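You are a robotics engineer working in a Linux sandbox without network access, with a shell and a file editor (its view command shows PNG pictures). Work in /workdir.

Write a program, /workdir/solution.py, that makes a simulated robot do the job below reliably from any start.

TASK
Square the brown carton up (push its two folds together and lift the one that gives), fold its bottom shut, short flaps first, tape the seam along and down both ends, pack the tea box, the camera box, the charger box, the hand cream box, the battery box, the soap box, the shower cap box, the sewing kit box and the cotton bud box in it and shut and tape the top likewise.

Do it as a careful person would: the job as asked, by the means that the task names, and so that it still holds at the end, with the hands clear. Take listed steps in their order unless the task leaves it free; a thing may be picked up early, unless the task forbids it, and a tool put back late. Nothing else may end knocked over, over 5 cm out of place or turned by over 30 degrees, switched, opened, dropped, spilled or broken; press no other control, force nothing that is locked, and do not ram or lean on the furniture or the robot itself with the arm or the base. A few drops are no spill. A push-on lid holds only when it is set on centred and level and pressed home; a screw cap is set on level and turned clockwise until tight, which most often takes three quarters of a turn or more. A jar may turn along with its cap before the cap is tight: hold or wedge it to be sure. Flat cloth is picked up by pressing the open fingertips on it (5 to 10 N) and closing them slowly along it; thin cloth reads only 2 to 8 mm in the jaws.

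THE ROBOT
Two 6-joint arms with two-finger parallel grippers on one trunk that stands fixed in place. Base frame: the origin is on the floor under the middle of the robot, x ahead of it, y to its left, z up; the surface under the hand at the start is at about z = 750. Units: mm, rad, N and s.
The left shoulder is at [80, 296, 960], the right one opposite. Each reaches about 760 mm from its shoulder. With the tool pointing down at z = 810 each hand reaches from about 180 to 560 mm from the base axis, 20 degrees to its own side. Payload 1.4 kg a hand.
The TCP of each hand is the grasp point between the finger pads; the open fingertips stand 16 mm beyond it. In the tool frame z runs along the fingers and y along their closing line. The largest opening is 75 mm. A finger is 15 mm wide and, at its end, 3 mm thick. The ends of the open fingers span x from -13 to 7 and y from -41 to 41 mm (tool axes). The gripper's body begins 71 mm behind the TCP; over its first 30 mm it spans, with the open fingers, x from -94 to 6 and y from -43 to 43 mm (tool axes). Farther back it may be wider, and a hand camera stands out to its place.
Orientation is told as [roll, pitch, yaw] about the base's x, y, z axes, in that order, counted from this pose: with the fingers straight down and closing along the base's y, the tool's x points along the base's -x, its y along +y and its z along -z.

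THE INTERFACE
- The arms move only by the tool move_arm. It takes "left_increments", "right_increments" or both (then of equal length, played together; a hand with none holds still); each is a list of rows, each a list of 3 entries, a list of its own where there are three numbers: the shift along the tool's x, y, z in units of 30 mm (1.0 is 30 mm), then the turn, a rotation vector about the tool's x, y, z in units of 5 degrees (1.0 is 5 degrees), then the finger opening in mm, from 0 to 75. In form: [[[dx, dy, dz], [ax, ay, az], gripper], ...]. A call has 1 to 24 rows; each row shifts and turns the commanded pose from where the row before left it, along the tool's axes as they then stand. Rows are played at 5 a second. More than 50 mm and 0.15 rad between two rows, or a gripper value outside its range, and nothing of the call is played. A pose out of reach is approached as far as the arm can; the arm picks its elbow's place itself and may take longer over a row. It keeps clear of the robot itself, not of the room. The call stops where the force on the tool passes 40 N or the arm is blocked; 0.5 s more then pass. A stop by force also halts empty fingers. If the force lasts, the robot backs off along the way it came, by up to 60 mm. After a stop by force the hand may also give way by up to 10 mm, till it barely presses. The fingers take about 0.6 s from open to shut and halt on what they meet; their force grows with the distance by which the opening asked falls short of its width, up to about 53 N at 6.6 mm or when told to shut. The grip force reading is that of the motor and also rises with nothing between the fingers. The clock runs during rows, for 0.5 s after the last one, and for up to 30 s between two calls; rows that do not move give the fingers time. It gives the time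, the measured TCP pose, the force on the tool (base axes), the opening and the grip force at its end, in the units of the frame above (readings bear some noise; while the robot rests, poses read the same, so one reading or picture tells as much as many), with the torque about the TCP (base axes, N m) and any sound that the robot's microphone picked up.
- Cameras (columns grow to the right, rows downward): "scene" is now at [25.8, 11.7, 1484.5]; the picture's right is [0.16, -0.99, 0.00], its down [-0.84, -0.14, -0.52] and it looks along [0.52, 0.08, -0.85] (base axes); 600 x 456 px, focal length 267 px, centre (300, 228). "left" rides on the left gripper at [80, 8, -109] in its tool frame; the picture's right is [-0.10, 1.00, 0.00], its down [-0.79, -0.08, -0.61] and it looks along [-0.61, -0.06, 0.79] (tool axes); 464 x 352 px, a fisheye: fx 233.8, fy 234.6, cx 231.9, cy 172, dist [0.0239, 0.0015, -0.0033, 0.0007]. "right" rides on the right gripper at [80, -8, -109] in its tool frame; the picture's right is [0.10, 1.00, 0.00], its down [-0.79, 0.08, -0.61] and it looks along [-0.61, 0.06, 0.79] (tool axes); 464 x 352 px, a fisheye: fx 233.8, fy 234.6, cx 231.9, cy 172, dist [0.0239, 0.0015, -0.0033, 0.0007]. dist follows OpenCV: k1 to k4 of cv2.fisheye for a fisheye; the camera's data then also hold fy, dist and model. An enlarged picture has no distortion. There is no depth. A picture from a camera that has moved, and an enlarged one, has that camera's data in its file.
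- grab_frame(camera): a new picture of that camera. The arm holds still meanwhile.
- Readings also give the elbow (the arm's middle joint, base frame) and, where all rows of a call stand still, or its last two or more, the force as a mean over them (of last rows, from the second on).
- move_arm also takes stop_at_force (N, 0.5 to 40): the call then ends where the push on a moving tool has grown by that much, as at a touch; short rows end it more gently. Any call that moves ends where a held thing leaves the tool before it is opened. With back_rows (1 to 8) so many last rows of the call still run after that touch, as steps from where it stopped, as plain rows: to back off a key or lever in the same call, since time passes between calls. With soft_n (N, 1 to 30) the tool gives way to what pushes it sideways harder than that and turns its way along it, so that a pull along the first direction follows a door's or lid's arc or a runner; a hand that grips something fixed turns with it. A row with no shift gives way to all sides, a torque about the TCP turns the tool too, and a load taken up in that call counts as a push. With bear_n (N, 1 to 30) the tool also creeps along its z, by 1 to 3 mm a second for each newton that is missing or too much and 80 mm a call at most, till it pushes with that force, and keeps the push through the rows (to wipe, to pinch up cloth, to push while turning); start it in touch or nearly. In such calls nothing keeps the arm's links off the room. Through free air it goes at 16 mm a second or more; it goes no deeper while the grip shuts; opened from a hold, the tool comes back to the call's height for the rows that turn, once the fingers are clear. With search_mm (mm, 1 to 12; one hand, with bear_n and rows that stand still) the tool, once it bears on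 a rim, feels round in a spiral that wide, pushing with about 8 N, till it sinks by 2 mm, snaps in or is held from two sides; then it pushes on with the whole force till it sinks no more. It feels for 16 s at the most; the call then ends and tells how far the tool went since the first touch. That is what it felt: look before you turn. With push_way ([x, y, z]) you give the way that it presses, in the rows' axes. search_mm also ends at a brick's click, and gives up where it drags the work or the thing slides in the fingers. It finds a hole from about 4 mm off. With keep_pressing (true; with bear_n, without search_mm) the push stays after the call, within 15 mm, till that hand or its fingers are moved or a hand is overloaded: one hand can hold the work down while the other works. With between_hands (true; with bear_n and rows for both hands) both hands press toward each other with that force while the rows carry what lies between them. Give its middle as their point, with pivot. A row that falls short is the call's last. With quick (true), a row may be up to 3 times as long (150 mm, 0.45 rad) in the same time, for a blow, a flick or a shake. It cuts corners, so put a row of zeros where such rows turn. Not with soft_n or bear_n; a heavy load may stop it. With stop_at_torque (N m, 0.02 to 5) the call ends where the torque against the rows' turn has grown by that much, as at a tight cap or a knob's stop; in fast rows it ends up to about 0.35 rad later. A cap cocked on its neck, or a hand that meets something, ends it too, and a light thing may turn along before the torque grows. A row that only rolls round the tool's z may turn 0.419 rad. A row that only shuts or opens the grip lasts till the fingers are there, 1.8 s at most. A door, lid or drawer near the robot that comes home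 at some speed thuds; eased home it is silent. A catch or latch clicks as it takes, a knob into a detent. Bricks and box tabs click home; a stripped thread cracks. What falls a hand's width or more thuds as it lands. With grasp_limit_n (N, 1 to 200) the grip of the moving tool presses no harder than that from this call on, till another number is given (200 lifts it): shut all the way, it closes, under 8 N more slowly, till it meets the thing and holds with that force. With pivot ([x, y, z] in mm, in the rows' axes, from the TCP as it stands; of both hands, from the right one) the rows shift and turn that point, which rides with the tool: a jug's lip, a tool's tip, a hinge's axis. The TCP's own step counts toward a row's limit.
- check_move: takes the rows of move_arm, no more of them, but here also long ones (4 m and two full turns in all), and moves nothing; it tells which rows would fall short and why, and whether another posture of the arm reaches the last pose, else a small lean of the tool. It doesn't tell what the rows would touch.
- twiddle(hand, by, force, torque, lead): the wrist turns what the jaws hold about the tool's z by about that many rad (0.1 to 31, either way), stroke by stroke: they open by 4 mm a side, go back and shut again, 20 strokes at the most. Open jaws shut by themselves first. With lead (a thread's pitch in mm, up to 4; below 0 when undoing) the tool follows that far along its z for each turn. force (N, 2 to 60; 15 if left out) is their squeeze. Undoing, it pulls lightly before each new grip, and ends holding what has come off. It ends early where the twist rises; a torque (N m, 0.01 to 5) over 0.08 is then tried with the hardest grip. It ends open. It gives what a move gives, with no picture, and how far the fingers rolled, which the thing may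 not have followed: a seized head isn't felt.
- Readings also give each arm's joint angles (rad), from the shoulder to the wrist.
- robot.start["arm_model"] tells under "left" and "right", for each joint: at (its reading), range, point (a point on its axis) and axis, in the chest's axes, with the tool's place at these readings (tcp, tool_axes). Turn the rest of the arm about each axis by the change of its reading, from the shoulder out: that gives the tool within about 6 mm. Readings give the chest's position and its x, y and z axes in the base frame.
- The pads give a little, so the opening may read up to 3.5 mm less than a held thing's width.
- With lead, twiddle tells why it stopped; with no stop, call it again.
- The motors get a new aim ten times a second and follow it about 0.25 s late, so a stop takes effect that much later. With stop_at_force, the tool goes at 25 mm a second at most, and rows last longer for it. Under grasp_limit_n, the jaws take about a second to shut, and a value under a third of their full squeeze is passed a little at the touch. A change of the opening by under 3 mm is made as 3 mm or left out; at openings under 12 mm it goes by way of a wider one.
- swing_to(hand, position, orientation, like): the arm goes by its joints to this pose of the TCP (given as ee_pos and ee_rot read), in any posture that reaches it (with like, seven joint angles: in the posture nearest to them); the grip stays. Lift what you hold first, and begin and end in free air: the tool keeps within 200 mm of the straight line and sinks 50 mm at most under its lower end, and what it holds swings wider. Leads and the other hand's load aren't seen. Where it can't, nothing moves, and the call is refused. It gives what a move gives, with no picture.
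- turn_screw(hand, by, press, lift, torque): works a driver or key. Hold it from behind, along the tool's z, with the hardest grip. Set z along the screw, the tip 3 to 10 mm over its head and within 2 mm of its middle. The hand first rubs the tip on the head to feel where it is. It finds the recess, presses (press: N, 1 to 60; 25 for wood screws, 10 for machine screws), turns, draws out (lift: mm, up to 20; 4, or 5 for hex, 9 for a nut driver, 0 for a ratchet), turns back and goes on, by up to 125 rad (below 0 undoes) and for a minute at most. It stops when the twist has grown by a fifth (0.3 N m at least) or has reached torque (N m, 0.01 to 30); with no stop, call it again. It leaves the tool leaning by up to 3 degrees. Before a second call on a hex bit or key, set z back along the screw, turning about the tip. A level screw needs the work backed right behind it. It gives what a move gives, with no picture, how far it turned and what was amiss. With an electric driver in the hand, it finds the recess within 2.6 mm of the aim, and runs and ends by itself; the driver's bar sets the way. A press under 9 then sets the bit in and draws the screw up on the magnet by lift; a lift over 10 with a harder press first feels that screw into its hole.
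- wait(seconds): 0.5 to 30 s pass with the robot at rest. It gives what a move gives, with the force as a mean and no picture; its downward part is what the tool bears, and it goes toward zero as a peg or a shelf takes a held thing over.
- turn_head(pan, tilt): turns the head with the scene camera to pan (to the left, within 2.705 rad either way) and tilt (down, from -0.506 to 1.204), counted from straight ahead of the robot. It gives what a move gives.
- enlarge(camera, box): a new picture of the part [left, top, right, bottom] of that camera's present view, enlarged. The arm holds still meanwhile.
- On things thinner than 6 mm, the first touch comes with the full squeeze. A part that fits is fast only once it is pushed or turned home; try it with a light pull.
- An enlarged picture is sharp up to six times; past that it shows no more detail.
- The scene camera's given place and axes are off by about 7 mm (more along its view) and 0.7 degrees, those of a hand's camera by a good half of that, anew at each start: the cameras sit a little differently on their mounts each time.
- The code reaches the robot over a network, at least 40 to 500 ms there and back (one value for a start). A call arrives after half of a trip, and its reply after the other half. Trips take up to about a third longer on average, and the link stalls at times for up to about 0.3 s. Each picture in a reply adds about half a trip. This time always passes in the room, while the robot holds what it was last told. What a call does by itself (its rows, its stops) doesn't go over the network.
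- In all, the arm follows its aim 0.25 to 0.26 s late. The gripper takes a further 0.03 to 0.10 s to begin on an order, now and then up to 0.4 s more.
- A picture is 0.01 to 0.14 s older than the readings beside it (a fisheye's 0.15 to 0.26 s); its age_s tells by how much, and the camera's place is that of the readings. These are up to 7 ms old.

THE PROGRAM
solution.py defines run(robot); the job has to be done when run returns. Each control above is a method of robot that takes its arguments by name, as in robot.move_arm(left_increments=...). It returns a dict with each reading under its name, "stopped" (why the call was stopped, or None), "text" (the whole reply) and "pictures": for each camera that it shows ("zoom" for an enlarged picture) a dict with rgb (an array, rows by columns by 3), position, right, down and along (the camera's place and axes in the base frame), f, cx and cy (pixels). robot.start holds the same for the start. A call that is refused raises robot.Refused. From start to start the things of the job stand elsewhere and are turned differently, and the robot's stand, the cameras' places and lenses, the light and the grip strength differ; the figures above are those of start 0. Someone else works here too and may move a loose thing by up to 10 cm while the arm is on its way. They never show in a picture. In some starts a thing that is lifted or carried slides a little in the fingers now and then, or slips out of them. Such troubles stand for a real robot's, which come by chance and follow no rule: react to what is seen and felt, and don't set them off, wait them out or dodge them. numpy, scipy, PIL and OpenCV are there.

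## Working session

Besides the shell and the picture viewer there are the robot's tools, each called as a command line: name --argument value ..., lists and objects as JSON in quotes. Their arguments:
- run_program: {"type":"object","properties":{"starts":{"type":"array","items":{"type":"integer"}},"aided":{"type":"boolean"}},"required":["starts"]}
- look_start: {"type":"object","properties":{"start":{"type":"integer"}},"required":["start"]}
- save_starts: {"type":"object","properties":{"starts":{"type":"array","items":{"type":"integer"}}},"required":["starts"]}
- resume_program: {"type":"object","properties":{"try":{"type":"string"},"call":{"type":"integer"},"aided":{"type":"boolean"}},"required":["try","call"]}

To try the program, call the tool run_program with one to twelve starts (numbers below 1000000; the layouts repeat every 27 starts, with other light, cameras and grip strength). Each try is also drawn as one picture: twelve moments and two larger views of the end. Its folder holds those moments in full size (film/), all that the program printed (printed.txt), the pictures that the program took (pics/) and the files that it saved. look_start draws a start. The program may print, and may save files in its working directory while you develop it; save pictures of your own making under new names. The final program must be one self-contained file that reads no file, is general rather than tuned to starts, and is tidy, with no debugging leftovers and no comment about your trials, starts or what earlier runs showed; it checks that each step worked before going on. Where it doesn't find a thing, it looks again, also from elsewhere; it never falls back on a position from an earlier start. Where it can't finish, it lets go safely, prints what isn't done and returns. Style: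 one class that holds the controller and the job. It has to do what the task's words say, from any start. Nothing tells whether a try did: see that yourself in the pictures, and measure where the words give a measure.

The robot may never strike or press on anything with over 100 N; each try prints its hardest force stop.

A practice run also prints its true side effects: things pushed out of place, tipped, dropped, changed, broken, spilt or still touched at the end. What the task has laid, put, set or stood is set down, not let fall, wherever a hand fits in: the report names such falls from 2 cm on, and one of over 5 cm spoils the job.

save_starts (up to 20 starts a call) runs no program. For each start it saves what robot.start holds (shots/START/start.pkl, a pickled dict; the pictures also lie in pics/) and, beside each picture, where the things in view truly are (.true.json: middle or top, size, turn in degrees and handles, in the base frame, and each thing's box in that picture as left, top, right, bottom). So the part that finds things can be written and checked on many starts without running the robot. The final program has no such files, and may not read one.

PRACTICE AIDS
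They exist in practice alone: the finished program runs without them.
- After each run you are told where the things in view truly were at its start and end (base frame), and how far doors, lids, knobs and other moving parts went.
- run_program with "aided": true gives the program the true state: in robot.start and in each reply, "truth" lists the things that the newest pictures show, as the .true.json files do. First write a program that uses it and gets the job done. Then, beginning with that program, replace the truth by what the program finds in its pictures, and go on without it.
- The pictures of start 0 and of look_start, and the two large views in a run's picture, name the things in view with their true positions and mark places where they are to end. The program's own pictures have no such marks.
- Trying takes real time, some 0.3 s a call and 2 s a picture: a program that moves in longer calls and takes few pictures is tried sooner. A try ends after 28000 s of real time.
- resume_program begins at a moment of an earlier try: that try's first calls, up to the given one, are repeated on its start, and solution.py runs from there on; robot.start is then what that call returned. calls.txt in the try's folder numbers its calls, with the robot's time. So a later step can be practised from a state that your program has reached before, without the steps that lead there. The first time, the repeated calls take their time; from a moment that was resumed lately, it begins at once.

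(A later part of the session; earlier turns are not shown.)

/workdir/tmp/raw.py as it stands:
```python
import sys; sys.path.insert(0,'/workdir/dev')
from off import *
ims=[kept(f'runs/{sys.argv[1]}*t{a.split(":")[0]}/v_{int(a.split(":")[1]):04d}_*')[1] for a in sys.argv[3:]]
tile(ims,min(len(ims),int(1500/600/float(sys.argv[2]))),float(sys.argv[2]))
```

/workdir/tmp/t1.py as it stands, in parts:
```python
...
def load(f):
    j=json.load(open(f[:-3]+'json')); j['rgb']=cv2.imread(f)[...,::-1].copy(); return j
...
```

```bash
cd /workdir && cat src/c_look.py
```

```text
    # ---------------------------------------------------------------- looking

    def view_of(self, camera, picture):
        """The picture with its camera's corrected pose, and the robot marked as hiding things."""
        view, mount = make_view(picture), self.mount[camera]
        if camera == 'scene':
            view = view._replace(position=view.position + view.axes @ mount[:3], axes=view.axes @ spin(mount[3:]))
        else:
            (read_p, read_R), (p, R) = self.read_pose(camera), self.pose(camera)
            view = view._replace(position=p + R @ (read_R.T @ (view.position - read_p) + mount[:3]),
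                                 axes=R @ spin(mount[3:]) @ read_R.T @ view.axes)
        for hand in HANDS:
            p, R = self.pose(hand)
            finger, other, body, camera_part = hand_parts(self.opening(hand))
            for part in finger, other, grid((-97, 0), (-75, 75), (-62, -90)):
                hide(view, p + part @ R.T)
            if hand != camera:
                ball = unit(grid(*[(-1, -0.4, 0.4, 1)] * 3)) * 55
                wrist, elbow = p - R @ vec(44, 0, 200), vec(*self.reading[hand + '_elbow'])
                for part in (p + body @ R.T, p + np.r_[camera_part, [(0, 0, -120)]] @ R.T,
                             np.r_[wrist + ball, elbow + ball], np.r_[elbow + ball, arm_base(hand) + ball]):
                    hide(view, part)
        return view

    def look(self, camera):
        return self.view_of(camera, self.call('grab_frame', camera=camera)['pictures'][camera])

    def zoom(self, centre, radius):
        """The head camera's enlarged view of a place."""
        whole = 2 * self.head.middle + 1
        half = whole / whole[0] * min(self.head.focal[0] * radius / norm(centre - self.head.position) * 1.35, whole[0] / 2)
        middle = np.clip(project(self.head, centre), half, whole - half)
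        reply = self.call('enlarge', camera='scene', box=[int(edge) for edge in (*(middle - half), *(middle + half))])
        view = self.view_of('scene', reply['pictures']['zoom'])
        hide(view, corners(PLATFORM, (0, 0.9), (-0.96, 0.96), (0.8,)))
        return view

    def overlook(self, attempt):
        """The right hand camera's view from high up, farther round to the right with each attempt."""
        out = heading(-9 - 36 * (attempt % 3))
        self.swing(right=tip_way(np.r_[(arm_base(RIGHT) + 260 * out)[:2], self.headroom], tool_axes(0.3 * out - Z, -out)))
        return self.look(RIGHT)

    def spot_box(self, view, name, sides=1):
        """The best match for a box in a view, and its score: where it was, lying anywhere free, or tipped over."""
        was, tint = self.boxes.get(name), self.table_tint if view.dist is None else ground_tint(view)
        best = None, 0
        if was:
            box, score = fit_box(view, was, (5, 5, 0, 5))
            best = box, 1.25 * score * likeness(view, name, box, tint)
        taken = [block for other, block in self.obstacles(name).items() if other != 'flat']
        for side in range(sides * (best[1] < 1.2)):
            box, score = find_box(view, name, np.roll(BOXES[name], side) / 2, self.table, tint, taken)
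            if box and was:
                score *= 0.8 if norm(box.centre - was.centre) < 130 else 0.7
            best = max(best, (box, score * (0.85 if side else 1)), key=lambda match: match[1])
        return best

    def find_boxes(self, *needed):
        """Looks for the boxes on the table. Those that are not needed keep their places if they are hidden."""
        best = dict.fromkeys((*self.boxes, *needed), (None, 0))
        for attempt in range(4):
            views = [self.zoom(vec(*place, TABLE), 270 + 40 * attempt) for place in ((480, 270), (560, -110))]
            if attempt and self.boxes:
                views += self.look(LEFT), self.overlook(attempt - (self.packer == LEFT))
                self.park(RIGHT)
            for view, name in product(views, best):
                if 'carton' in self.fixtures:
                    hide(view, corners(self.fixtures['carton'], (-0.9, 0.9), (-0.74, 0.74), (0, 0.95)))
                if best[name][1] < 1.4 and (name in needed or not attempt):
                    best[name] = max(best[name], self.spot_box(view, name, 3 if attempt else 1), key=lambda match: match[1])
            found = {name: box for name, (box, score) in best.items() if score > 0.9 - 0.07 * attempt * (name in needed)}
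            if set(needed) <= set(found):
                return self.boxes.update(found)
            self.park(aside=(60, -60, -120, 0)[attempt])
        raise RuntimeError('cannot find the ' + ', '.join(set(needed) - set(found)) + ' box')

    def see_carton(self, place, spread, *states):
        """Finds the carton near a place (x, y, yaw, shear) in one of the states (lying, upright, folds); sets the frame."""
        def sealed(fit):
            return self.sealed and min(fit.x[5:]) > 70

        def merit(fit):
            tape = 0.4 + 1.6 * taped_share(view, self.table_tint, fit.x[:3] + RIM[fit.stance[1]] * Z, fit.x[3])
            return fit.explained * (0.1 + fit.quality) ** 2 * (tape if sealed(fit) else 1) * (1.12 if fit is fits[0] else 1)

        place, spread = np.insert(vec(*place), 2, TABLE), np.insert(vec(*spread), 2, 0) + 0.01
        shifts = np.pad(np.r_[[ZERO], 45 * heading(np.arange(0, 360, 90))], ((0, 0), (0, 6)))
        for attempt in range(4):
            guesses = [(state[:2], np.r_[place, state[2]]) for state in states]
            view = self.zoom(np.mean([carton_panels(x[None], stance) for stance, x in guesses], (0, 1, 2, 3)), 200 + 2 * spread[0])
            brown = brownness(view, self.table, self.table_tint)
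            fit = fit_carton(view, brown, *guesses[0], spread)
            if len(states) > 1 or fit.quality < 0.74:
                fits = [fit_carton(view, brown, stance, x + shift, spread) for stance, x in guesses for shift in shifts]
                fit = max(fits, key=merit)
            refolded = None if fit.stance[0] or sealed(fit) else other_folds(view, fit.stance, fit.x)
            if refolded is not None:
                fit = fit_carton(view, brown, fit.stance, refolded, np.minimum(spread, (8, 8, 0.01, 3, 3, 3, 3, 3, 3)))
            self.report_carton(guesses[0][1], fit)
            if fit.quality > 0.66 - 0.03 * attempt and norm(fit.x[:2] - place[:2]) < 60:
                break
            place[:2], spread[[0, 1, 3]], spread[5:] = fit.x[:2], (45, 45, 15), np.minimum(2 * spread[5:], 12)
        else:
            raise RuntimeError('cannot make out the carton')
        (self.lying, self.upright), self.shear, self.folds, self.sealed = fit.stance, fit.x[4], fit.x[5:], sealed(fit)
        shift = -85 * cos(self.shear) * heading(fit.x[3] - 90) if self.lying else RIM[self.upright] * Z
        self.set_frame(fit.x[:3] + shift, fit.x[3])

    def see_standing(self, folds, doubt, moved=12):
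        """Finds the standing carton again, given how doubtful its folds and its place are."""
        spread = moved, moved, moved / 2.5, 0 if self.taped else moved / 2.4, *np.broadcast_to(doubt, 4)
        self.see_carton((*self.origin[:2], self.yaw, 90), spread, (False, self.upright, folds))

    def see_squared(self, *states, doubt=3):
        """Finds the squared carton when it may have slid or tipped into one of the states."""
        self.see_carton((*self.origin[:2], self.yaw, 90), (22, 22, 9, 0 if self.taped else 20, *[doubt] * 4), *states)

    def see_anew(self):
        """Finds out how the squared carton is after a mishap."""
        self.sealed |= self.taped and not self.upright
        states = [(False, self.upright, folds) for folds in ((SHUT,) if self.sealed else (OPEN, SPLAYED)) + (SPRUNG,)]
        if not self.stacks:
            states += [(True, self.taped, OPEN)] + [(False, True, OPEN)] * self.taped
        self.see_squared(*dict.fromkeys(states), doubt=5)

    def see_flat(self, centre, spread):
        yaw = self.flat.yaw if 'flat' in self.fixtures else self.table.yaw
        self.see_carton((*centre[:2], yaw, 2), (spread, spread, 18, 0, *OPEN), (True, False, OPEN))
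        self.flat = self.fixtures['flat'] = Block(self.at(85, 0, 0), self.yaw, vec(136, 205, 12))

    def on_table(self, ahead, left):
        """A point given from the middle of the table's front edge."""
        return self.table.centre + turn(Z, self.table.yaw) @ vec(ahead - 256, left, 0)

    def see_table(self):
        """Finds the table, and with it the leaflet on it and the wall and the door's lever beside it."""
        self.head = self.look('scene')
        self.table, self.table_tint = find_table(self.head)
        for name, (ahead, left, *half, lean) in FIXTURES.items():
            self.fixtures[name] = Block(self.on_table(ahead, left), self.table.yaw, vec(*half), lean)

    def take_stock(self):
        """Finds the boxes and the carton, and calibrates the arms and cameras on the boxes."""
        self.rise()
        self.call('turn_head', pan=0, tilt=1.0)
        self.see_table()
        self.find_boxes(*BOXES)
        self.see_flat(self.on_table(165, -55), 60)
        self.calibrate({hand: self.survey(hand) for hand in HANDS})
        self.see_table()
        self.see_flat(self.flat.centre, 15)
        self.lay_out()

    def lay_out(self):
        """Chooses where the carton is squared, where the tape gun lies ready, and on which hand's side the boxes wait."""
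        askew = max(-10 - self.table.yaw, 0)
        lane = np.clip(self.origin[1] - 30, -130, -75) + 2.2 * askew
        self.flat_place = vec(500 - 0.8 * askew, lane, TABLE), -0.56 * askew
        for azimuth in np.arange(np.degrees(np.arcsin((lane - 215) / 450)), -90, -2):
            self.gun_place = np.r_[(arm_base(RIGHT) + 450 * heading(azimuth))[:2], GUN_GRIP], azimuth + 70
            if gap(self.fixtures['leaflet'], corners(gun_block(*self.gun_place), (-1, 0, 1), (-1, 1), (0,))).min() > 40:
                break
        self.packer = max(HANDS, key=lambda hand: len(self.stowing_spots(hand, 15)))

    # ---------------------------------------------------------------- calibration

    def vantage(self, hand, pitch, roll):
        """The pose with that wrist from which the hand's camera sees most of the boxes near by."""
        p = grid(np.arange(340, 620, 30), SIDE[hand] * np.arange(-30, 330, 30), (915,))
        out = heading(bearing((p - arm_base(hand)).T))
        R = tool_axes(out * cos(pitch) - Z * sin(pitch), -out) @ turn(Z, roll * SIDE[hand])
        local = (np.array([box.centre for box in self.boxes.values()]) - p[:, None]) @ R - vec(80, 0, -109)
        tilt, aside = np.degrees(np.arctan2(-local[..., 0], local[..., 2])), np.abs(unit(local)[..., 1])
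        worth = (tilt > 2) * (tilt < 45) * (aside < 0.65) * np.where(tilt > 28, 0.4, 1) * 300 / np.maximum(norm(local), 260)
        best = np.argmax(worth.sum(1) - 0.1 * self.awkwardness(hand, '', p, R, 75)[0])
        return way(p[best], R[best], 75)

    def sightings(self, view):
        """Where the boxes in a hand camera's view are, as the camera's present pose has it."""
        def outline(box):
            return box.centre + EDGES[:, ::3].reshape(-1, 3) * box.half @ turn(Z, -box.yaw)

        def open_to_view(name, box):
            rays = outline(box) + np.linspace(0, 0.5, 12)[:, None, None] * (view.position - outline(box))
            free = np.min([gap(other, rays).min(0) for key, other in self.boxes.items() if key != name], 0) > 0
            return (free * sample(view.clear, project(view, outline(box)))).mean()

        def score(x, reach):
            Q = spin(x[:, :3])
            return sum(box_score(view, box.half, view.position + x[:, 3:] + Q @ (box.centre - view.position),
                                 Q @ turn(Z, box.yaw), reach) for box in near.values())

        near = {name: box for name, box in self.boxes.items()
                if norm(box.centre - view.position) < 480 and open_to_view(name, box) > 0.5}
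        if len(near) < 2:
            return {}
        x = climb(score, np.zeros(6), (2.5, 2.5, 2.5, 8, 8, 6), 20, 240)[0]
        Q = spin(x[:3])
        given, view = view, view._replace(position=view.position - Q.T @ x[3:], axes=Q.T @ view.axes)
        fits = {name: fit_box(view, box, (3, 3, 3, 3)) for name, box in near.items() if open_to_view(name, box) > 0.8}
        return {name: given.position + Q @ (box.centre - view.position) for name, (box, score) in fits.items() if score > 1}

    def survey(self, hand):
        """What the hand's camera sees of the boxes and of its own fingertips, in the tool frame."""
        seen, views = [], []
        for pitch, roll in (80, 0), (72, -85), (52, 0), (66, 70):
            self.swing(**{hand: self.vantage(hand, pitch, roll)})
            view, (p, R) = self.look(hand), self.pose(hand)
            views.append(view.sharp[..., 2])
            seen += [(self.joints(hand), name, RANGE * (point - view.position) @ R) for name, point in self.sightings(view).items()]
        guesses = project(view, p + FINGERTIPS @ R.T)
        pixels = np.array([fingertip_pixel(np.max(views, 0), guess) for guess in guesses])
        tips = sight(view, pixels) @ view.axes.T @ R if abs(np.diff((pixels - guesses)[:, 1])) < 6 else np.zeros((2, 3))
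        self.park(hand)
        return seen, tips, (view.position - p) @ R

    def calibrate(self, surveys):
        """Finds the errors of the joints' readings and of the three cameras' mounts."""
        def boxes(error):
            eye, rays = self.head.position + self.head.axes @ error[:3], centres - self.head.position
            rays = rays @ self.head.axes @ spin(error[3:]).T @ self.head.axes.T
            return dict(zip(self.boxes, eye + rays * (centres[:, 2:] - eye[2]) / rays[:, 2:]))

        def residuals(x):
            places, parts = boxes(x[:6]), []
            for hand, error in zip(HANDS, x[6:].reshape(2, 12)):
                seen, tips, eye = surveys[hand]
                joints, names, rays = map(np.array, zip(*seen))
                p, R = forward(hand, joints + np.radians(error[:6]))
                eye, rays = eye + error[6:9], rays @ spin(error[9:]).T
                miss = np.einsum('nji,nj->ni', R, [places[name] for name in names] - p) - eye - rays
                miss -= 0.75 * unit(rays) * (miss * unit(rays)).sum(1, keepdims=True)
                parts += [miss * 90 / norm(rays)[:, None], 2 * np.cross(FINGERTIPS - eye, tips @ spin(error[9:]).T)]
            return np.concatenate(parts)

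        centres = np.array([box.centre for box in self.boxes.values()])
        x = refine(residuals, vec(4, 4, 9, *[0.4] * 3, *[0.45, 0.6, 0.8, 1.3, 1.3, 1.6, 5, 3, 6, 0.3, 0.3, 0.3] * 2))
        if np.median(norm(residuals(x))) > 2:
            raise RuntimeError('the cameras do not agree on where the boxes are')
        self.mount['scene'] = x[:6]
        self.boxes = {name: self.boxes[name]._replace(centre=centre) for name, centre in boxes(x[:6]).items()}
        for hand, error in zip(HANDS, x[6:].reshape(2, 12)):
            self.offset[hand], self.mount[hand] = np.radians(error[:6]), error[6:]
            self.want[hand] = way(*self.pose(hand), self.want[hand][2])
```

```bash
cd /workdir && ls runs/168_start2053 | head -60 | tr '\n' ' '; cat dev/off.py; sed -n 1,200p dev/d.py
```

```text
calls.txt ck_203_322.4.pkl ck_228_372.8.pkl ck_240_401.6.pkl ck_256_435.3.pkl ck_267_459.1.pkl ck_27_45.0.pkl ck_294_516.0.pkl ck_346_617.8.pkl ck_378_684.0.pkl ck_383_695.4.pkl ck_42_69.2.pkl film film.png log.txt pics printed.txt solution.py src_all.py src_d.py src_e1.py v_0007_carton.pkl v_0027_carton.pkl v_0029_gun.pkl v_0031_gun.pkl v_0041_gun.pkl v_0047_box.pkl v_0063_box.pkl v_0077_box.pkl v_0088_carton.pkl v_0091_box.pkl v_0109_box.pkl v_0120_carton.pkl v_0123_box.pkl v_0139_box.pkl v_0144_box.pkl v_0153_carton.pkl v_0156_box.pkl v_0173_box.pkl v_0189_box.pkl v_0206_carton.pkl v_0211_carton.pkl v_0228_carton.pkl v_0238_carton.pkl v_0240_carton.pkl v_0248_carton.pkl v_0256_carton.pkl v_0267_carton.pkl v_0276_carton.pkl v_0282_carton.pkl v_0289_carton.pkl v_0294_carton.pkl v_0297_gun.pkl v_0310_gun.pkl v_0318_gun.pkl v_0325_gun.pkl v_0327_gun.pkl v_0345_carton.pkl v_0346_gun.pkl v_0352_carton.pkl import sys,os,json,glob,pickle,time,types,numpy as np
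sys.path.insert(0,'/workdir/dev'); os.chdir('/workdir'); os.system('cat src/*.py > tmp/all.py')
sys.modules['exp']=types.ModuleType('exp'); exec(compile(open('tmp/all.py').read(),'tmp/all.py','exec'),sys.modules['exp'].__dict__)
from exp import *
np.set_printoptions(precision=1,suppress=True,linewidth=200)
def kept(f):
    (c,pic,pos,axes,clear),tint,a=pickle.load(open(glob.glob(f)[0],'rb')); v=make_view(pic); h,w=v.clear.shape
    return v._replace(position=pos,axes=axes,clear=np.unpackbits(clear)[:h*w].reshape(h,w).astype(np.float32)),pic['rgb'].copy(),tint,a
def poly(im,v,l,col): cv2.polylines(im,[(np.clip(project(v,l),-2000,2000)*16).astype(np.int32)],False,col,1,cv2.LINE_AA,4)
def drawbox(im,v,b,col=(0,255,0)):
    for e in EDGES:
        e=e.copy(); k=np.flatnonzero(e[3].round(3)==0)[0]; e[:,k]/=.8; poly(im,v,b.centre+(e*b.half)@turn(Z,-b.yaw),col)
def drawc(im,v,x,st,col=(0,255,0)):
    P=carton_panels(x[None],st)[0]; L=SEGMENTS@P.reshape(48,3)
    for l in L[unhidden(v.position,L,P).all(1)]: poly(im,v,l,col)
def tile(ims,c=3,S=1):
    ims=[cv2.resize(i,(int(600*S),int(456*S))) for i in ims]; ims+=[ims[0]*0]*(-len(ims)%c); cv2.imwrite('tmp/a.png',np.vstack([np.hstack(ims[i:i+c]) for i in range(0,len(ims),c)])[...,::-1])
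def showv(fs,c=3,S=.8):
    ims=[]
    for f in fs:
        v,im,tt,a=kept(f); k=glob.glob(f)[0]; im[v.clear<1]=im[v.clear<1]*.7+[40,0,0]
        if k.endswith('box.pkl'):
            drawbox(im,v,a[2])
            if a[3]: drawbox(im,v,Block(vec(*a[3]['centre']),a[3]['yaw'],a[1].half),(255,0,255))
        elif k.endswith('carton.pkl'): drawc(im,v,a[2],a[0])
        elif k.endswith('gun.pkl'):
            for l in a[0]: poly(im,v,l,(0,255,0))
        cv2.putText(im,k.split('/')[-2][4:]+k.split('/')[-1][1:6],(3,15),0,.5,(255,255,0)); ims.append(im)
    tile(ims,c,S)
if __name__=='__main__': showv([f'runs/{sys.argv[1]}*{a.split(":")[0]}/v_{int(a.split(":")[1]):04d}_*' for a in sys.argv[2:]])
import sys, pickle, glob, time, os
np.set_printoptions(precision=1,suppress=True,linewidth=200)
class Dev(Packer):
    def __init__(s,robot,resume=None,old=None):
        s.T={}; s.n=0; s.cam=None
        Packer.__init__(s,robot)
        s.note(robot.start)
        if resume=='auto':
            import pickle
            key=(round(robot.start['t'],1),tuple(robot.start['left_ee_pos']),tuple(robot.start['right_ee_pos'])); resume=None
            if 'DRY' in globals(): f=DRYCK
            else: f=max((f for f in glob.glob(f'/workdir/runs/1*/ck_*_*.pkl')+glob.glob(f'/workdir/runs/2*/ck_*_*.pkl') if abs(float(f[:-4].split('_')[-1])-key[0])<2 and np.allclose(pickle.load(open(f,'rb'))['key'],key[1]+key[2],atol=2)),key=os.path.getmtime)
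            s.__dict__.update(pickle.load(open(f,'rb'))); s.tr=0; s.n0=s.n
        if resume:
            s.__dict__.update(pickle.load(open(glob.glob(f'/workdir/runs/{resume[0]:03d}_*{resume[2] if len(resume)>2 else ""}/ck_{resume[1]}.pkl')[0],'rb')))
        if old:
            cmd,grip,mem,s.n,s.T=pickle.load(open(glob.glob(f'/workdir/runs/{old[0]:03d}_*/ck_{old[1]}.pkl')[0],'rb')); s.cam=mem.get('cam')
            s.sent={h:tuple(cmd[h][:2]) for h in HANDS}; s.want={h:way(*cmd[h][:2],grip[h]) for h in HANDS}
    def note(s,r):
        for t in r.get('truth') or []: s.T[t['name']]=t
        if r.get('pictures'): s.lasttruth=r.get('truth') or []
        if 'scene' in r.get('pictures',{}): s.cam={k:v for k,v in r['pictures']['scene'].items() if k!='rgb'}
    def call(s,c,**a):
        r=Packer.call(s,c,**a); s.n+=1; s.note(r)
        if r.get('stopped'): print('STOP',s.n,r['stopped'][:110])
        for l in r['text'].split('\n'):
            if not l.startswith(('t:','left_','right_','chest','head pan','heard','left joints','right joints','stopped','stops so')) and c=='move_arm' and l.strip(): print('TEXT',s.n,l[:200])
        return r
    def ck(s,tag=''):
        s.key=(*s.reading['left_ee_pos'],*s.reading['right_ee_pos']); s.stage=tag
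        pickle.dump({k:v for k,v in s.__dict__.items() if k not in('robot','reading','last')},open(f'ck_{s.n}_{round(s.reading["t"],1)}.pkl','wb')); print('--ck',s.n,tag,'t',s.reading['t'])
    def view_of(s,c,pic):
        v=Packer.view_of(s,c,pic); s.last=(c,pic,v.position,v.axes,np.packbits(v.clear>0)); return v
    def keep(s,kind,*a): pickle.dump((s.last,getattr(s,'table_tint',None),a),open(f'v_{s.n:04d}_{kind}.pkl','wb'))
    def report(s,g,box,seen,score):
        t=s.T.get(g.name+' box'); s.keep('box',g,box,seen,t)
        print(f"{s.n} {g.name[:5]} {g.hand[0]} {'grasp' if g.width else 'pull'} c={g.cost:.0f} pitch={np.degrees(np.arcsin(-g.R[2,2])):.0f} at={box.centre.round()} d={(seen.centre-box.centre).round()},{seen.yaw-box.yaw:.0f} sc={score:.1f}",t and f"true={(seen.centre-t['centre']).round()},{wrap(seen.yaw-t['yaw'],180):.0f} tilt={t.get('tilt')}")
    def report_carton(s,x,fit):
        st,f=fit[2:]
        out=''; tr=None
        if s.reading.get('truth') or s.T:
            s.T={t['name']:t for t in s.lasttruth}|{k:v for k,v in s.T.items() if 'carton' not in k}
            if any('brown carton' in k for k in s.T):
                oo,R,sh,n=s.tcarton(); c=oo+R@vec(85*cos(sh),0,86*sin(sh)); ax=R[:,2]@(Z if st[0] else heading(f[3]))
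                tr=(c,bearing(R[:,0])+90,sh if ax>0 else 180-sh); out=f'err={(f[:2]-c[:2]).round()} {f[3]-tr[1]:.1f} sh{f[4]-tr[2]:.0f}'
        s.keep('carton',st,x,f,tr); print(f'{s.n} carton',*f[[0,1,3,4,5,6,7,8] if sum(abs(f[5:]))>2 else [0,1,3,4]].round().astype(int),'SL'[st[0]],f'q={fit.quality:.2f}',out,end=''); s.ang2()
    def calibrate(s,sv):
        print('sightings',[len(sv[h][0]) for h in HANDS],[bool(sv[h][1].any()) for h in HANDS]); Packer.calibrate(s,sv)
        print('cal',*[np.degrees(s.offset[h]) for h in HANDS],*s.mount.values())
        if s.T: print('world',np.mean([b.centre-s.T[n+' box']['centre'] for n,b in s.boxes.items() if n+' box' in s.T],0))
    def brief(s,h=None):
        if h:
            e=s.pose(h)[0]-s.want[h][0]
            if norm(e)>3.5: print('    err',sys._getframe(1).f_code.co_name,e.round(),'op',s.opening(h))
            return
        for h in HANDS:
            p,R=s.pose(h); c,C=s.want[h][:2]; d=p+R@s.contact[h]-s.origin; e=p+R@s.contact[h]-c-C@s.contact[h]; A=np.c_[s.u,s.v,Z]
            if abs(d@s.u)<260: print(f'{h[0]} tip={(d@A).round()} err={(e@A).round()} op={s.opening(h)}',end=' ')
        print()
    def show(s,*hs,tag=''):
        for h in hs or HANDS:
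            p,R=s.pose(h); c,C=s.want[h][:2]
            print(f"{tag} {h[0]} p={p} err={p-c} {np.degrees(rotvec(R@C.T))} F={s.reading[h+'_wrist_force']} op={s.opening(h)}")
    def pic(s,c='scene'): return s.call('grab_frame',camera=c)['pictures'][c]
    def zo(s,P,w=130):
        from vis import proj
        if s.cam is None: s.pic()
        u=np.clip(proj(s.cam,P),[w,w*.76],[600-w,456-w*.76]); s.T={k:v for k,v in s.T.items() if 'carton' not in k}
        s.call('enlarge',camera='scene',box=[int(b) for b in(u[0]-w,u[1]-w*.76,u[0]+w,u[1]+w*.76)]); s.ang()
    def ang(s):
        print('   ',{''.join(w[0] for w in n.replace('brown carton ','').replace('back','Back').split()):round(t['now']) for n,t in sorted(s.T.items()) if 'now' in t}, [s.T['brown carton'][k] for k in('centre','yaw','tilt')] if 'brown carton' in s.T else None,[x[7:] for x in s.sounds]); s.sounds=[]

    # ---- truth in place of vision
    def fresh(s,P=None,w=150):
        s.T={k:v for k,v in s.T.items() if 'carton' not in k}
        if P is None: s.pic()
        else:
            from vis import proj
            if s.cam is None: s.pic()
            u=np.clip(proj(s.cam,P),[w,w*.76],[600-w,456-w*.76]); s.call('enlarge',camera='scene',box=[int(b) for b in(u[0]-w,u[1]-w*.76,u[0]+w,u[1]+w*.76)])
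    def tcarton(s):
        """front wall centre, axes (u, toward top flaps, inward), shear"""
        T={k.replace('brown carton','').strip():t for k,t in s.T.items() if 'brown carton' in k}
        def res(x):
            R=Rotation.from_rotvec(x[3:6]).as_matrix(); t=vec(cos(x[6]*50),0,sin(x[6]*50)); A=vec(-120,0,2); B=vec(120,0,2); n=vec(t[2],0,-t[0])
            W={'front':ZERO,'right':B+85*t+1.8*n,'left':A+85*t-1.8*n,'back':(A+B)/2+170*t+vec(0,0,1.8+6*cos(x[6]*50)**8)}; out=[]; w=lambda p:x[:3]*100+R@p
            for k,e in T.items():
                p=k.split()
                if k=='': out.append(w(ZERO)-e['centre'])
                elif k=='inside': out.append(w(vec(0,-45,86))-e['top'])
                elif p[1]=='wall':
                    out+=[w(W[p[0]])-e['centre'],.7*(w({'right':B,'left':A+170*t,'back':B+170*t}[p[0]])-e['pivot'])]
                else: out.append(w(W[p[0]]+Y*(1 if p[1]=='top' else -1)*(46.6 if p[0] in('left','right') else 51))-e['pivot'])
                if 'axis' in e:
                    d={'wall':Y,'front':X,'back':X,'left':t,'right':t}['wall' if p[1]=='wall' else p[0]]; out.append(60*np.cross(R@d,e['axis']))
                if 'yaw' in e: out.append([60*sin(bearing(R[:,0])-e['yaw'])])
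                if k.endswith('wall') and 'now' in e: out.append([3*(x[6]*50-(180-e['now'] if p[0]=='back' else e['now']))])
            return np.concatenate(out)
        best=min((least_squares(res,np.r_[4.5,-1,8.5,rotvec(turn(Z,-90)@turn(X,-a)),b]) for a,b in((0,.04),(0,1.5),(90,1.7),(180,1.8),(270,1.8))),key=lambda r:r.cost); x=best.x
        return x[:3]*100,Rotation.from_rotvec(x[3:6]).as_matrix(),x[6]*50,len(T)
    def where(s,P=None,w=150,tag=''):
        s.fresh(P,w)
        if getattr(s,'rc',0): s.pic('right')
        o,R,sh,n=s.tcarton(); c=o+R@vec(85*cos(sh),0,86*sin(sh))
        print(f'  {tag} mid=%d,%d,%d'%tuple(c),f'y{bearing(R[:,0])+90:.0f} phi{np.degrees(np.arctan2(-R[2,1],R[2,2]))%360:.0f} r{np.degrees(R[2,0]):.0f} sh{sh:.0f}',end=''); s.ang2(); return o,R,sh,c
    def ang2(s):
        print('',*[''.join(w[0] for w in n.replace('brown carton ','').replace('back','Back').split()[:2])+str(round(t['now'])) for n,t in sorted(s.T.items()) if 'now' in t and 'flap' in n and abs(t['now'])>3],*[x[7:] for x in s.sounds]); s.sounds=[]
    def report_gun(s,p,yaw,m):
        t={t['name']:t for t in s.lasttruth}.get('blue tape gun') if getattr(s,'lasttruth',0) else None
        s.keep('gun',[p+ring(r,np.arange(0,361,10))@turn(Z,-yaw) for r in(37.5,55)]+[p+np.array([[-108,-11,15],[12,-11,15],[12,11,15],[-108,11,15],[-108,-11,15]])@turn(Z,-yaw)])
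        print(s.n,'gun',p[:2].round(),round(yaw),f'm={m:.2f}',t and f"err={(p-t['handles'][0]-48*heading(t['yaw']))[:2].round()} {yaw-t['yaw']:.0f} tilt={t['tilt']}")
    def note_(s,tag):
        if getattr(s,'quiet',0) or not s.T: return
        o=s.where(s.origin if s.origin[2]>800 else None,130,tag=f'{s.n} {tag}')
        if s.origin[2]>800 and tag not in('turning','near','squeezed') and norm((o[3]-s.origin)[:2])>45: raise RuntimeError('carton moved')
    def troller(s):
        if not s.T or s.quiet: return
        s.T.pop('blue tape gun',0); s.pic(); s.T.get('blue tape gun') or s.pic('right')
        if 'blue tape gun' not in s.T: return
        t=s.T['blue tape gun']; d=vec(*t['centre'])-t['handles'][0]
        p,R=s.pose(RIGHT); n=unit(R[:,2]-unit(d)*(unit(d)@R[:,2])); e=unit(d); f=np.cross(n,e)
        ang=np.degrees(np.arctan2(17.7,93.7)); a=e*cos(ang)+f*sin(ang); b=e*sin(ang)-f*cos(ang)
        r=vec(*t['centre'])+141*a-50*b; A=np.c_[s.u,s.v,Z]
        print('  roller true',(r-s.origin)@A,'read',(p+R@s.contact[RIGHT]-s.origin)@A); return r,p+R@ROLLER
    def report_roller(s,x,m):
        p,R=s.pose(RIGHT); s.keep('gun',[p+(x+12*heading(np.arange(0,361,10))-26*Z)@R.T]); print(s.n,'roller',x-ROLLER,'m=%.2f'%m,'seen',(p+R@x-s.origin)@np.c_[s.u,s.v,Z]); s.troller()
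    def roll(s,*a):
        t=s.tr; s.tr=0; r=Packer.roll(s,*a); s.tr=t; print(s.n,'lays',r,*[x[7:] for x in s.sounds],end=' '); s.sounds=[]; s.brief(); return r
    def report_lift(s,d): print(s.n,'lifted %.1f'%d)
    def report_tape(s,h,c): s.keep('gun',[]); print(s.n,'tape heard',h,'covered %.2f'%c)
    def report_trouble(s):
        import traceback
        print('TROUBLE',s.n,*['%s:%d'%(f.name,f.lineno) for f in traceback.extract_tb(sys.exc_info()[2]) if 'all.py' in f.filename][1:])
    def report_packed(s):
        if not s.T: return
        s.zoom(s.origin,150); A=np.c_[s.u,s.v,Z]
        print('  in:',*['%s %d,%d,%d y%d t%d'%(t['name'][:4],*(vec(*t['centre'])-s.origin)@A+(0,0,91.6),wrap(t['yaw']-s.yaw+90,180),t.get('tilt',0)) for t in s.lasttruth if t['name'].endswith(' box') and t['name'][:-4] not in s.boxes],*[x[7:] for x in s.sounds],sep=' | '); s.sounds=[]
    def force(s,h):
        q=inverse(h,*s.read_pose(h))[0]; d=inverse(h,*s.sent[h])[0]-q
        J=np.stack([give(h,q[None],e[None],s.contact[h])[0] for e in np.eye(3)],1)
        F=np.linalg.lstsq(J/LAG[:,None],d/LAG,rcond=None)[0]; A=np.c_[s.u,s.v,Z]
        print('   ',h[0],'defl',np.degrees(d),'F',F@A,'read',vec(*s.reading[h+'_wrist_force'])@A)
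    def play(s,rows,*a,**k):
        if 'wall' in s.fixtures:
            for h in rows:
                q=np.array([r[0] for r in rows[h]]); p,R=forward(h,q); H=np.concatenate(hand_parts(rows[h][-1][1]))
                if s.load[h][0]: H=np.r_[H,np.r_[grid(range(-108,20,16),(-12,12),(-16,16)),grid((140,187,200),(10,33,45),(-25,25)),np.concatenate([vec(82,-25,z)+55*heading(np.arange(0,360,30)) for z in(-25,25)])]*np.sign([s.load[h][1][0]]*2+[1])]
                P=p[:,None]+H@R.transpose(0,2,1)
                sw=-SIDE[h]*np.degrees(q[:,0]); e=arm_base(h)+heading(sw)*(20+UPPER*np.sin(q[:,1:2]))+Z*UPPER*np.cos(q[:,1:2]); w=p-R@vec(44,0,200)
                A=np.concatenate([np.linspace(arm_base(h)+0*e,e,8),np.linspace(e,w,8)])
                for n,b in s.fixtures.items():
                    if n in('flat','carton'): continue
                    if n=='lever': b=b._replace(half=vec(75,38,40),centre=vec(*b.centre[:2],1005))
                    d=min(gap(b,P).min(),gap(b,A).min()-40); f=sys._getframe(1)
                    while f.f_code.co_name in('move','swing','play'): f=f.f_back
                    if d<5: print('ROOM',s.n,f.f_code.co_name,f.f_lineno,h,n,round(d),'arm' if d<gap(b,P).min() else '',*np.unravel_index(gap(b,P).argmin(),P.shape[:2]),'of',*P.shape[:2],p[0].round(),p[-1].round())
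        return Packer.play(s,rows,*a,**k)
    def lay_out(s):
        Packer.lay_out(s); print('LAYOUT',s.packer,[len(s.stowing_spots(h,15)) for h in HANDS],*s.flat_place,*s.gun_place)
    def trace(s,on=True,pics=()):
        """print the tips after every move"""
        s.tr=on
    def move(s,*a,**k):
        Packer.move(s,*a,**k)
        if getattr(s,'tr',0):
            f=sys._getframe(1)
            if f.f_code.co_name=='swing': f=f.f_back
            A=np.c_[s.u,s.v,Z]; o=f'{s.n} {f.f_code.co_name[:9]}'
            for h in HANDS:
                if h in k:
                    p,R=s.pose(h); c,C=s.want[h][:2]; d=p+R@s.contact[h]-s.origin; e=p+R@s.contact[h]-c-C@s.contact[h]
                    o+=' %s %d,%d,%d e%d,%d,%d F%d,%d,%d o%.0f'%(h[0].upper(),*(d@A).round(),*(e@A).round(),*(vec(*s.reading[h+'_wrist_force'])@A).round(),s.opening(h))
            print(o,*[x[7:] for x in s.sounds]); s.sounds=[]
            if s.tr==2: s.where(s.origin,130)

def stages(robot,steps,stop=None,trace=(),quiet=()):
    """runs the named steps, from the checkpoint that this try was resumed at"""
    s=Dev(robot,'auto' if robot.start['t']>0 or 'DRYCK' in globals() else None); names=[n for n,_ in steps]
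    for n,f in steps[names.index(s.stage)+1 if hasattr(s,'stage') else 0:]:
        s.tr=((n in trace)+2*(n+'!' in trace))*('DRY' not in globals()); s.quiet=n in quiet; f(s); s.ck(n)
        if n==stop: break
```

```bash
cd /workdir && cat src/a_vision.py
```

```text
def make_view(picture):
    """A picture as tints, blurred much and little, with its camera; axes are its right, down and along."""
    position, axes = vec(*picture['position']), np.c_[picture['right'], picture['down'], picture['along']]
    light = np.log(picture['rgb'].astype(np.float32) + 8)
    tints = np.dstack([light[..., 0] - light[..., 1], light[..., 2] - light[..., 1], light[..., 1]])
    return View(position, axes, vec(picture['f'], picture.get('fy', picture['f'])), vec(picture['cx'], picture['cy']) - 0.5,
                picture.get('dist'), cv2.GaussianBlur(tints, (0, 0), 2.2), cv2.GaussianBlur(tints, (0, 0), 0.7),
                np.ones(tints.shape[:2], np.float32))


def project(view, points):
    local = (points - view.position) @ view.axes
    across = local[..., :2]
    if view.dist is None:
        return view.middle + view.focal * across / np.maximum(local[..., 2:], 1)
    radius = norm(across) + 1e-9
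    angle = np.arctan2(radius, local[..., 2])
    return view.middle + view.focal * across * (angle * np.polyval([*view.dist[::-1], 1], angle ** 2) / radius)[..., None]


def sample(image, pixels):
    """The image at the pixels; 0 outside it."""
    flat = pixels.reshape(-1, 2).astype(np.float32)
    padded = np.resize(flat, (len(flat) // 1000 + 1, 1000, 2))
    values = cv2.remap(image, padded, None, cv2.INTER_LINEAR)
    return values.reshape(-1, *image.shape[2:])[:len(flat)].reshape(pixels.shape[:-1] + image.shape[2:])


def hide(view, points):
    """Marks the hull of the points as hiding what is behind it."""
    ahead = points[(points - view.position) @ view.axes[:, 2] > 5]
    if len(ahead):
        hull = cv2.convexHull(np.clip(project(view, ahead), -5000, 5000).astype(np.int32))
        cv2.fillConvexPoly(view.clear, hull, 0)
        cv2.polylines(view.clear, [hull], True, 0, 9)


def steps(view, lines, reach):
    """The mean step in tint across lines of points (..., point, xyz), with the share of each that is in sight."""
    pixels = project(view, lines)
    along = np.gradient(pixels, axis=-2)
    aside = reach * along[..., ::-1] * (1, -1) / (norm(along)[..., None] + 1e-9)
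    image = view.soft if reach > 2 else view.sharp
    seen = np.floor(sample(view.clear, pixels + aside) * sample(view.clear, pixels - aside) + 0.01)
    step = (sample(image, pixels + aside) - sample(image, pixels - aside)) * seen[..., None]
    return step.sum(-2) / (seen.sum(-1, keepdims=True) + 0.5), seen.mean(-1)


def contrast(step):
    return np.log1p(norm(step * (2.5, 2.5, 1)) / 0.1)


def climb(score, start, spread, rounds=12, count=120):
    """The parameters near start with the best score(parameters, reach in pixels), by a narrowing random search."""
    random = np.random.default_rng(0)
    best, spread = vec(*start), np.diag(vec(*spread))
    for i in range(rounds):
        moves = np.r_[np.zeros((1, len(best))), random.normal(size=(count, len(best)))] @ spread
        scores = score(best + moves, 3.0 if i < rounds // 3 else 1.3)
        elite = moves[np.argsort(-scores)[:count // 9]]
        spread = np.linalg.cholesky(0.7 * elite.T @ elite / len(elite) + 0.3 * spread.T @ spread + 1e-9 * np.eye(len(best))).T
        best = best + (elite[0] + elite.mean(0)) / 2
    return best, scores.max()


_ALONG = np.linspace(-0.8, 0.8, 7)
EDGES = np.array([np.insert(np.tile(corner, (len(_ALONG), 1)), axis, _ALONG, 1)
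                  for axis in range(3) for corner in grid((-1, 1), (-1, 1))])
EDGE_FACES = np.array([np.diag(edge[3])[edge[3] != 0] for edge in EDGES.round(3)])


def box_score(view, half, centre, axes, reach):
    """How well the edges of a box at these poses match the picture."""
    rows = axes.transpose(0, 2, 1)
    eye = np.einsum('nij,nj->ni', rows, view.position - centre)
    facing = ((EDGE_FACES @ eye.T).T - (np.abs(EDGE_FACES) @ half).T).max(1) / norm(eye)[:, None]
    step, seen = steps(view, centre[:, None, None] + (EDGES * half) @ rows[:, None], reach)
    weight = (facing > 0) * np.repeat(half, 4)
    return (contrast(step) * seen * weight).sum(1) / weight.sum(1)


def fit_box(view, box, spread, rounds=12):
    """The box, moved (x, y, z, yaw) to where the picture shows it, and the score of the match."""
    found, score = climb(lambda x, reach: box_score(view, box.half, x[:, :3], turn(Z, x[:, 3]), reach),
                         (*box.centre, box.yaw), spread, rounds)
    return Block(found[:3], found[3], box.half), score


def tint_miss(view, name, tints, table):
    """How far tints, against the table's there, are from a box's, in units of what is usual."""
    tint = vec(*TINTS[name])
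    usual = np.r_[[0.04 + 0.25 * norm(tint[:2])] * 2, 0.1 + 0.3 * norm(tint[:2]) + 0.15 * abs(tint[2])]
    return norm((tints - table - tint) / usual)


def likeness(view, name, box, table_tint):
    """How much a box's top has its tint, from 0 to 1."""
    top = project(view, corners(box, _ALONG, _ALONG, (1,)))
    ring = project(view, box.centre - box.half[2] * Z + 62 * heading(np.arange(0, 360, 10)))
    table = np.r_[table_tint, np.percentile(sample(view.sharp, ring)[:, 2], 70) - 0.03]
    return np.exp(-tint_miss(view, name, np.median(sample(view.sharp, top), 0), table) ** 2 / 12)


def ground_tint(view):
    """The commonest hue of a hand camera's view, which is the table's."""
    return np.median(view.sharp[len(view.clear) // 3:, :, :2][view.clear[len(view.clear) // 3:] > 0], 0)


def find_table(view):
    """The free part of the table's top by its front edge and its left end, and its tint."""
    def edge_score(poses, reach):
        edge = (grid((0,), range(-495, 400, 10), (TABLE,)) + poses[:, None, :1] * X) @ turn(Z, -poses[:, 1])
        step, seen = steps(view, edge.reshape(len(poses), -1, 10, 3), reach)
        return (contrast(step) * seen).sum(1)

    tint = np.median(sample(view.sharp, project(view, grid(range(480, 700, 10), range(50, 330, 10), (TABLE,)))), 0)
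    unlike = norm(view.sharp[..., :2] - tint[:2])
    like = (np.float32(unlike < 0.08) * (view.sharp[..., 2] > tint[2] - 0.45) - 0.5) * view.clear
    poses = grid(range(100, 420, 4), range(-52, 53, 2))
    across = grid((-30, -18, -6, 6, 18, 30), range(-450, 451, 30), (TABLE,))
    pixels = project(view, (across + poses[:, None, :1] * X) @ turn(Z, -poses[:, 1]))
    distance, yaw = climb(edge_score, poses[(sample(like, pixels) @ np.sign(across[:, 0])).argmax()], (4, 1))[0]
    strip = grid(distance + vec(12, 24, 36), range(350, 850, 4), (TABLE,)).reshape(3, -1, 3)
    on_table = sample(unlike, project(view, strip @ turn(Z, -yaw))).min(0) < 0.13
    end = strip[0, np.cumsum(on_table - 0.85).argmax(), 1]
    return Block(turn(Z, yaw) @ vec(distance + 256, end - 600, TABLE), yaw, vec(252, 600, 100)), tint[:2]


def find_box(view, name, half, table, table_tint, taken):
    """Searches the table, but for the blocks taken, for a box with these half sizes. Gives the best match and its score."""
    outline = np.clip(corners(table, (-1, 1), (-1, 1), (0,))[:, :2], (-130, -730), (850, 600))
    xs, ys = map(np.arange, outline.min(0), outline.max(0), (4, 4))
    points = grid(xs, ys, (TABLE + 2 * half[2],)).reshape(len(xs), len(ys), 3)
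    pixels = project(view, points)
    tints = sample(view.sharp, pixels)
    around = np.dstack([np.broadcast_to(table_tint, (len(xs), len(ys), 2)), cv2.medianBlur(np.uint8(tints[..., 2] * 40), 35) / 40])
    like = np.exp(-tint_miss(view, name, tints, around) ** 2 / 2) * sample(view.clear, pixels)
    blobs = (cv2.blur(like, (9, 9)) - cv2.blur(like, (29, 29))) * (gap(table, points) < -38)
    for block in taken:
        blobs *= gap(block, points * (1, 1, 0) + (TABLE + 9) * Z) > 0
    best = None, 0
    for _ in range(4):
        peak = np.unravel_index(blobs.argmax(), blobs.shape)
        if blobs[peak] < 0.1:
            break
        blobs[norm(points - points[peak]) < 45] = 0
        tries = grid(*[np.arange(-18, 19, 6)] * 2, (-half[2],), np.arange(0, 180, 12)) + np.r_[points[peak], 0]
        scores = box_score(view, half, tries[:, :3], turn(Z, tries[:, 3]), 3)
        for quarter in (tries[:, 3] < 90, tries[:, 3] >= 90):
            start = tries[quarter][scores[quarter].argmax()]
            box, score = fit_box(view, Block(start[:3], start[3], half), (3, 3, 0, 7))
            score *= likeness(view, name, box, table_tint) * (gap(table, box.centre) < -32)
            best = max(best, (box, score), key=lambda match: match[1])
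    return best


def sight(view, pixels):
    """The directions of pixels in the camera's own axes."""
    across = (pixels - view.middle) / view.focal
    radius = angle = norm(across)[..., None] + 1e-9
    if view.dist is None:
        return unit(np.concatenate([across, radius ** 0], -1))
    for _ in range(5):
        angle = radius / np.polyval([*view.dist[::-1], 1], angle ** 2)
    return np.concatenate([across / radius * np.sin(angle), np.cos(angle)], -1)


def fingertip_pixel(brightest, guess):
    """The end of the dark fingertip that points up in a hand camera's picture near a pixel."""
    pixels = guess + grid(np.arange(-22, 22, 0.25), np.arange(-22, 22, 0.25))[:, ::-1].reshape(176, 176, 2)
    patch = np.exp(sample(brightest, pixels))
    dark, light = np.percentile(patch, (4, 60))
    labels, sizes = cv2.connectedComponentsWithStats(np.uint8(patch <= 0.72 * dark + 0.28 * light + 0.01))[1:3]
    finger = pixels[labels == 1 + sizes[1:, cv2.CC_STAT_AREA].argmax()]
    top = finger[:, 1].min()
    return vec(finger[finger[:, 1] < top + 3, 0].mean(), top)


def refine(residuals, doubt):
    """The corrections, each expected within its doubt, that make the residual vectors small; outliers weigh less."""
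    x = np.zeros(len(doubt))
    for scale in (8, 4, 2, 1, 1, 1):
        now = residuals(x)
        weight = np.repeat(1 / np.hypot(1, norm(now) / scale), 3) / 0.8
        slopes = np.stack([(residuals(x + step) - now).ravel() for step in np.eye(len(x)) * 1e-3], 1) / 1e-3
        x -= np.linalg.lstsq(np.r_[slopes * weight[:, None], np.diag(1 / doubt)],
                             np.r_[now.ravel() * weight, x / doubt], rcond=None)[0]
    return x
```

```bash
cd /workdir && ls runs/168_start2053/pics | awk -F_ '$1>=60 && $1<=125' | tr '\n' ' '; sed -n 62,125p runs/168_start2053/calls.txt | cut -c1-110 | grep -v move_arm; python3 - <<'E'
import sys; sys.path.insert(0,'/workdir/dev')
from off import *
import __main__
for f in ['ck_42_69.2','ck_203_322.4','ck_383_695.4']:
    try:
        d=pickle.load(open(f'runs/168_start2053/{f}.pkl','rb'))
        print(f,{n:(b.centre.round().tolist(),round(b.yaw)) for n,b in d['boxes'].items()})
    except Exception as e: print(e)
E
python3 tmp/raw.py 168 1.2 2053:91 2053:530
```

```text
077_left.json 077_left.png 095_left.json 095_left.png 105_zoom.json 105_zoom.png 106_zoom.json 106_zoom.png 107_zoom.json 107_zoom.png 111_left.json 111_left.png 63 99.2 s grab_frame
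77 122.1 s grab_frame
86 136.3 s enlarge
87 136.5 s enlarge
88 137.4 s enlarge
91 143.2 s grab_frame
109 172.0 s grab_frame
118 185.6 s enlarge
119 185.8 s enlarge
120 186.8 s enlarge
123 191.3 s grab_frame
ck_42_69.2 {'tea': ([416.0, 319.0, 773.0], 34), 'camera': ([522.0, 303.0, 772.0], 96), 'charger': ([620.0, 210.0, 767.0], 46), 'hand cream': ([544.0, 129.0, 768.0], 94), 'battery': ([712.0, -104.0, 764.0], -4), 'soap': ([454.0, 213.0, 762.0], 12), 'shower cap': ([716.0, 94.0, 762.0], -13), 'sewing kit': ([345.0, 220.0, 760.0], 139), 'cotton bud': ([661.0, -237.0, 761.0], 65)}
ck_203_322.4 {'tea': ([416.0, 319.0, 773.0], 34), 'camera': ([522.0, 303.0, 772.0], 92), 'charger': ([620.0, 210.0, 767.0], 46), 'hand cream': ([496.0, 425.0, 768.0], 195), 'battery': ([642.0, 436.0, 764.0], 21), 'soap': ([451.0, 343.0, 762.0], 121), 'shower cap': ([406.0, 442.0, 762.0], 20), 'sewing kit': ([345.0, 220.0, 760.0], 139), 'cotton bud': ([338.0, 372.0, 761.0], 30)}
ck_383_695.4 {'tea': ([416.0, 319.0, 773.0], 34), 'camera': ([522.0, 303.0, 772.0], 92), 'charger': ([620.0, 210.0, 767.0], 46), 'hand cream': ([496.0, 425.0, 768.0], 195), 'battery': ([642.0, 436.0, 764.0], 21), 'soap': ([451.0, 343.0, 762.0], 121), 'shower cap': ([406.0, 442.0, 762.0], 20), 'sewing kit': ([345.0, 220.0, 760.0], 139), 'cotton bud': ([338.0, 372.0, 761.0], 30)}
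```

View /workdir/tmp/a.png

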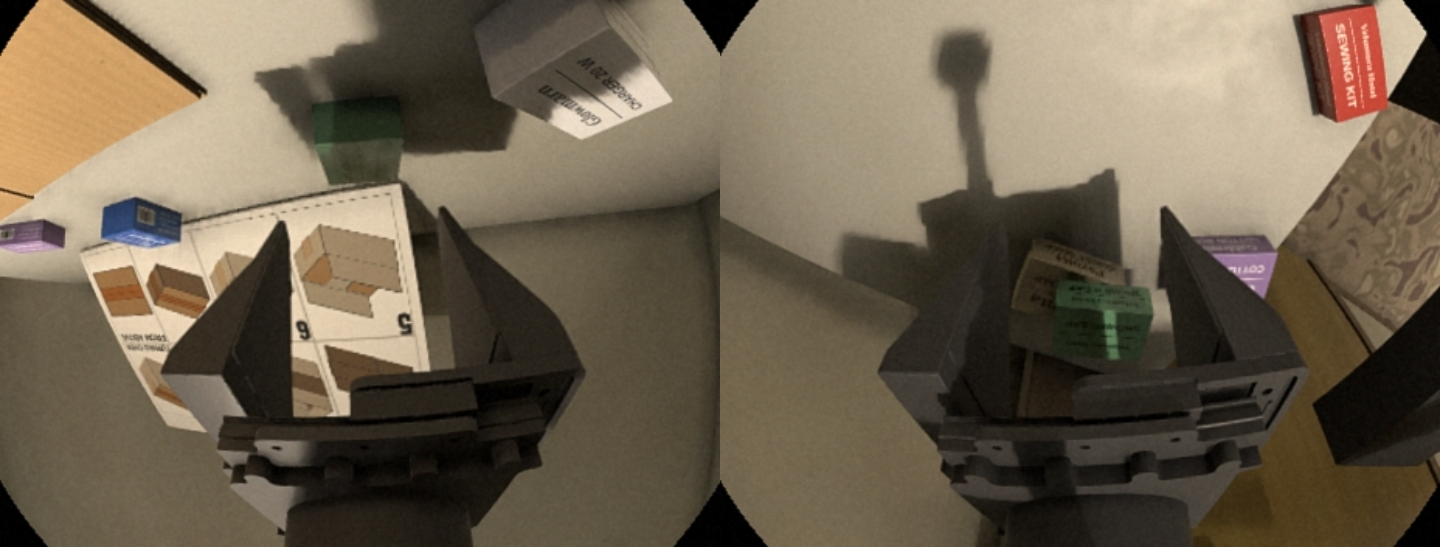

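```bash
cd /workdir && python3 - <<'E'
import cv2,numpy as np
a=cv2.imread('runs/168_start2053/pics/105_zoom.png'); cv2.imwrite('tmp/a.png',cv2.resize(a,None,fx=2,fy=2))
E
cat runs/168_start2053/pics/105_zoom.json; grep -n "TINTS\|PALE\|^BOXES" -A3 src/a_head.py | cut -c1-170
```

```text
{"position": [28.1, 0.0, 1485.8], "right": [0.0, -1.0, 0.0], "down": [-0.8417, 0.0, -0.5399], "along": [0.5399, 0.0, -0.8417], "f": 747.8, "cx": 541.1, "cy": 209.2, "age_s": 0.034}38:BOXES = {'tea': (66, 62, 46), 'camera': (66, 50, 45), 'charger': (64, 48, 34), 'hand cream': (68, 36, 36),
39-         'battery': (60, 45, 28), 'soap': (62, 44, 24), 'shower cap': (56, 42, 24), 'sewing kit': (60, 40, 20),
40-         'cotton bud': (68, 40, 22)}
41-
--
47:TINTS = {'tea': (0.07, -1.1, 0.25), 'camera': (-0.03, 0.08, -0.95), 'charger': (-0.02, 0.07, 0.41),
48-         'hand cream': (0.25, 0.06, 0.07), 'battery': (-0.44, 0.59, -0.44), 'soap': (0.03, -0.07, 0.33),
49-         'shower cap': (-0.33, -0.14, 0.02), 'sewing kit': (0.82, -0.11, -0.77), 'cotton bud': (0.13, 0.36, -0.26)}
50:PALE = 'charger', 'soap'
51-
52-# What stands fixed: its middle, from the middle of the table's front edge (ahead, left), its half sizes and its lean.
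53-# The door's lever counts as a roomy column, since the hands come down from above.
```

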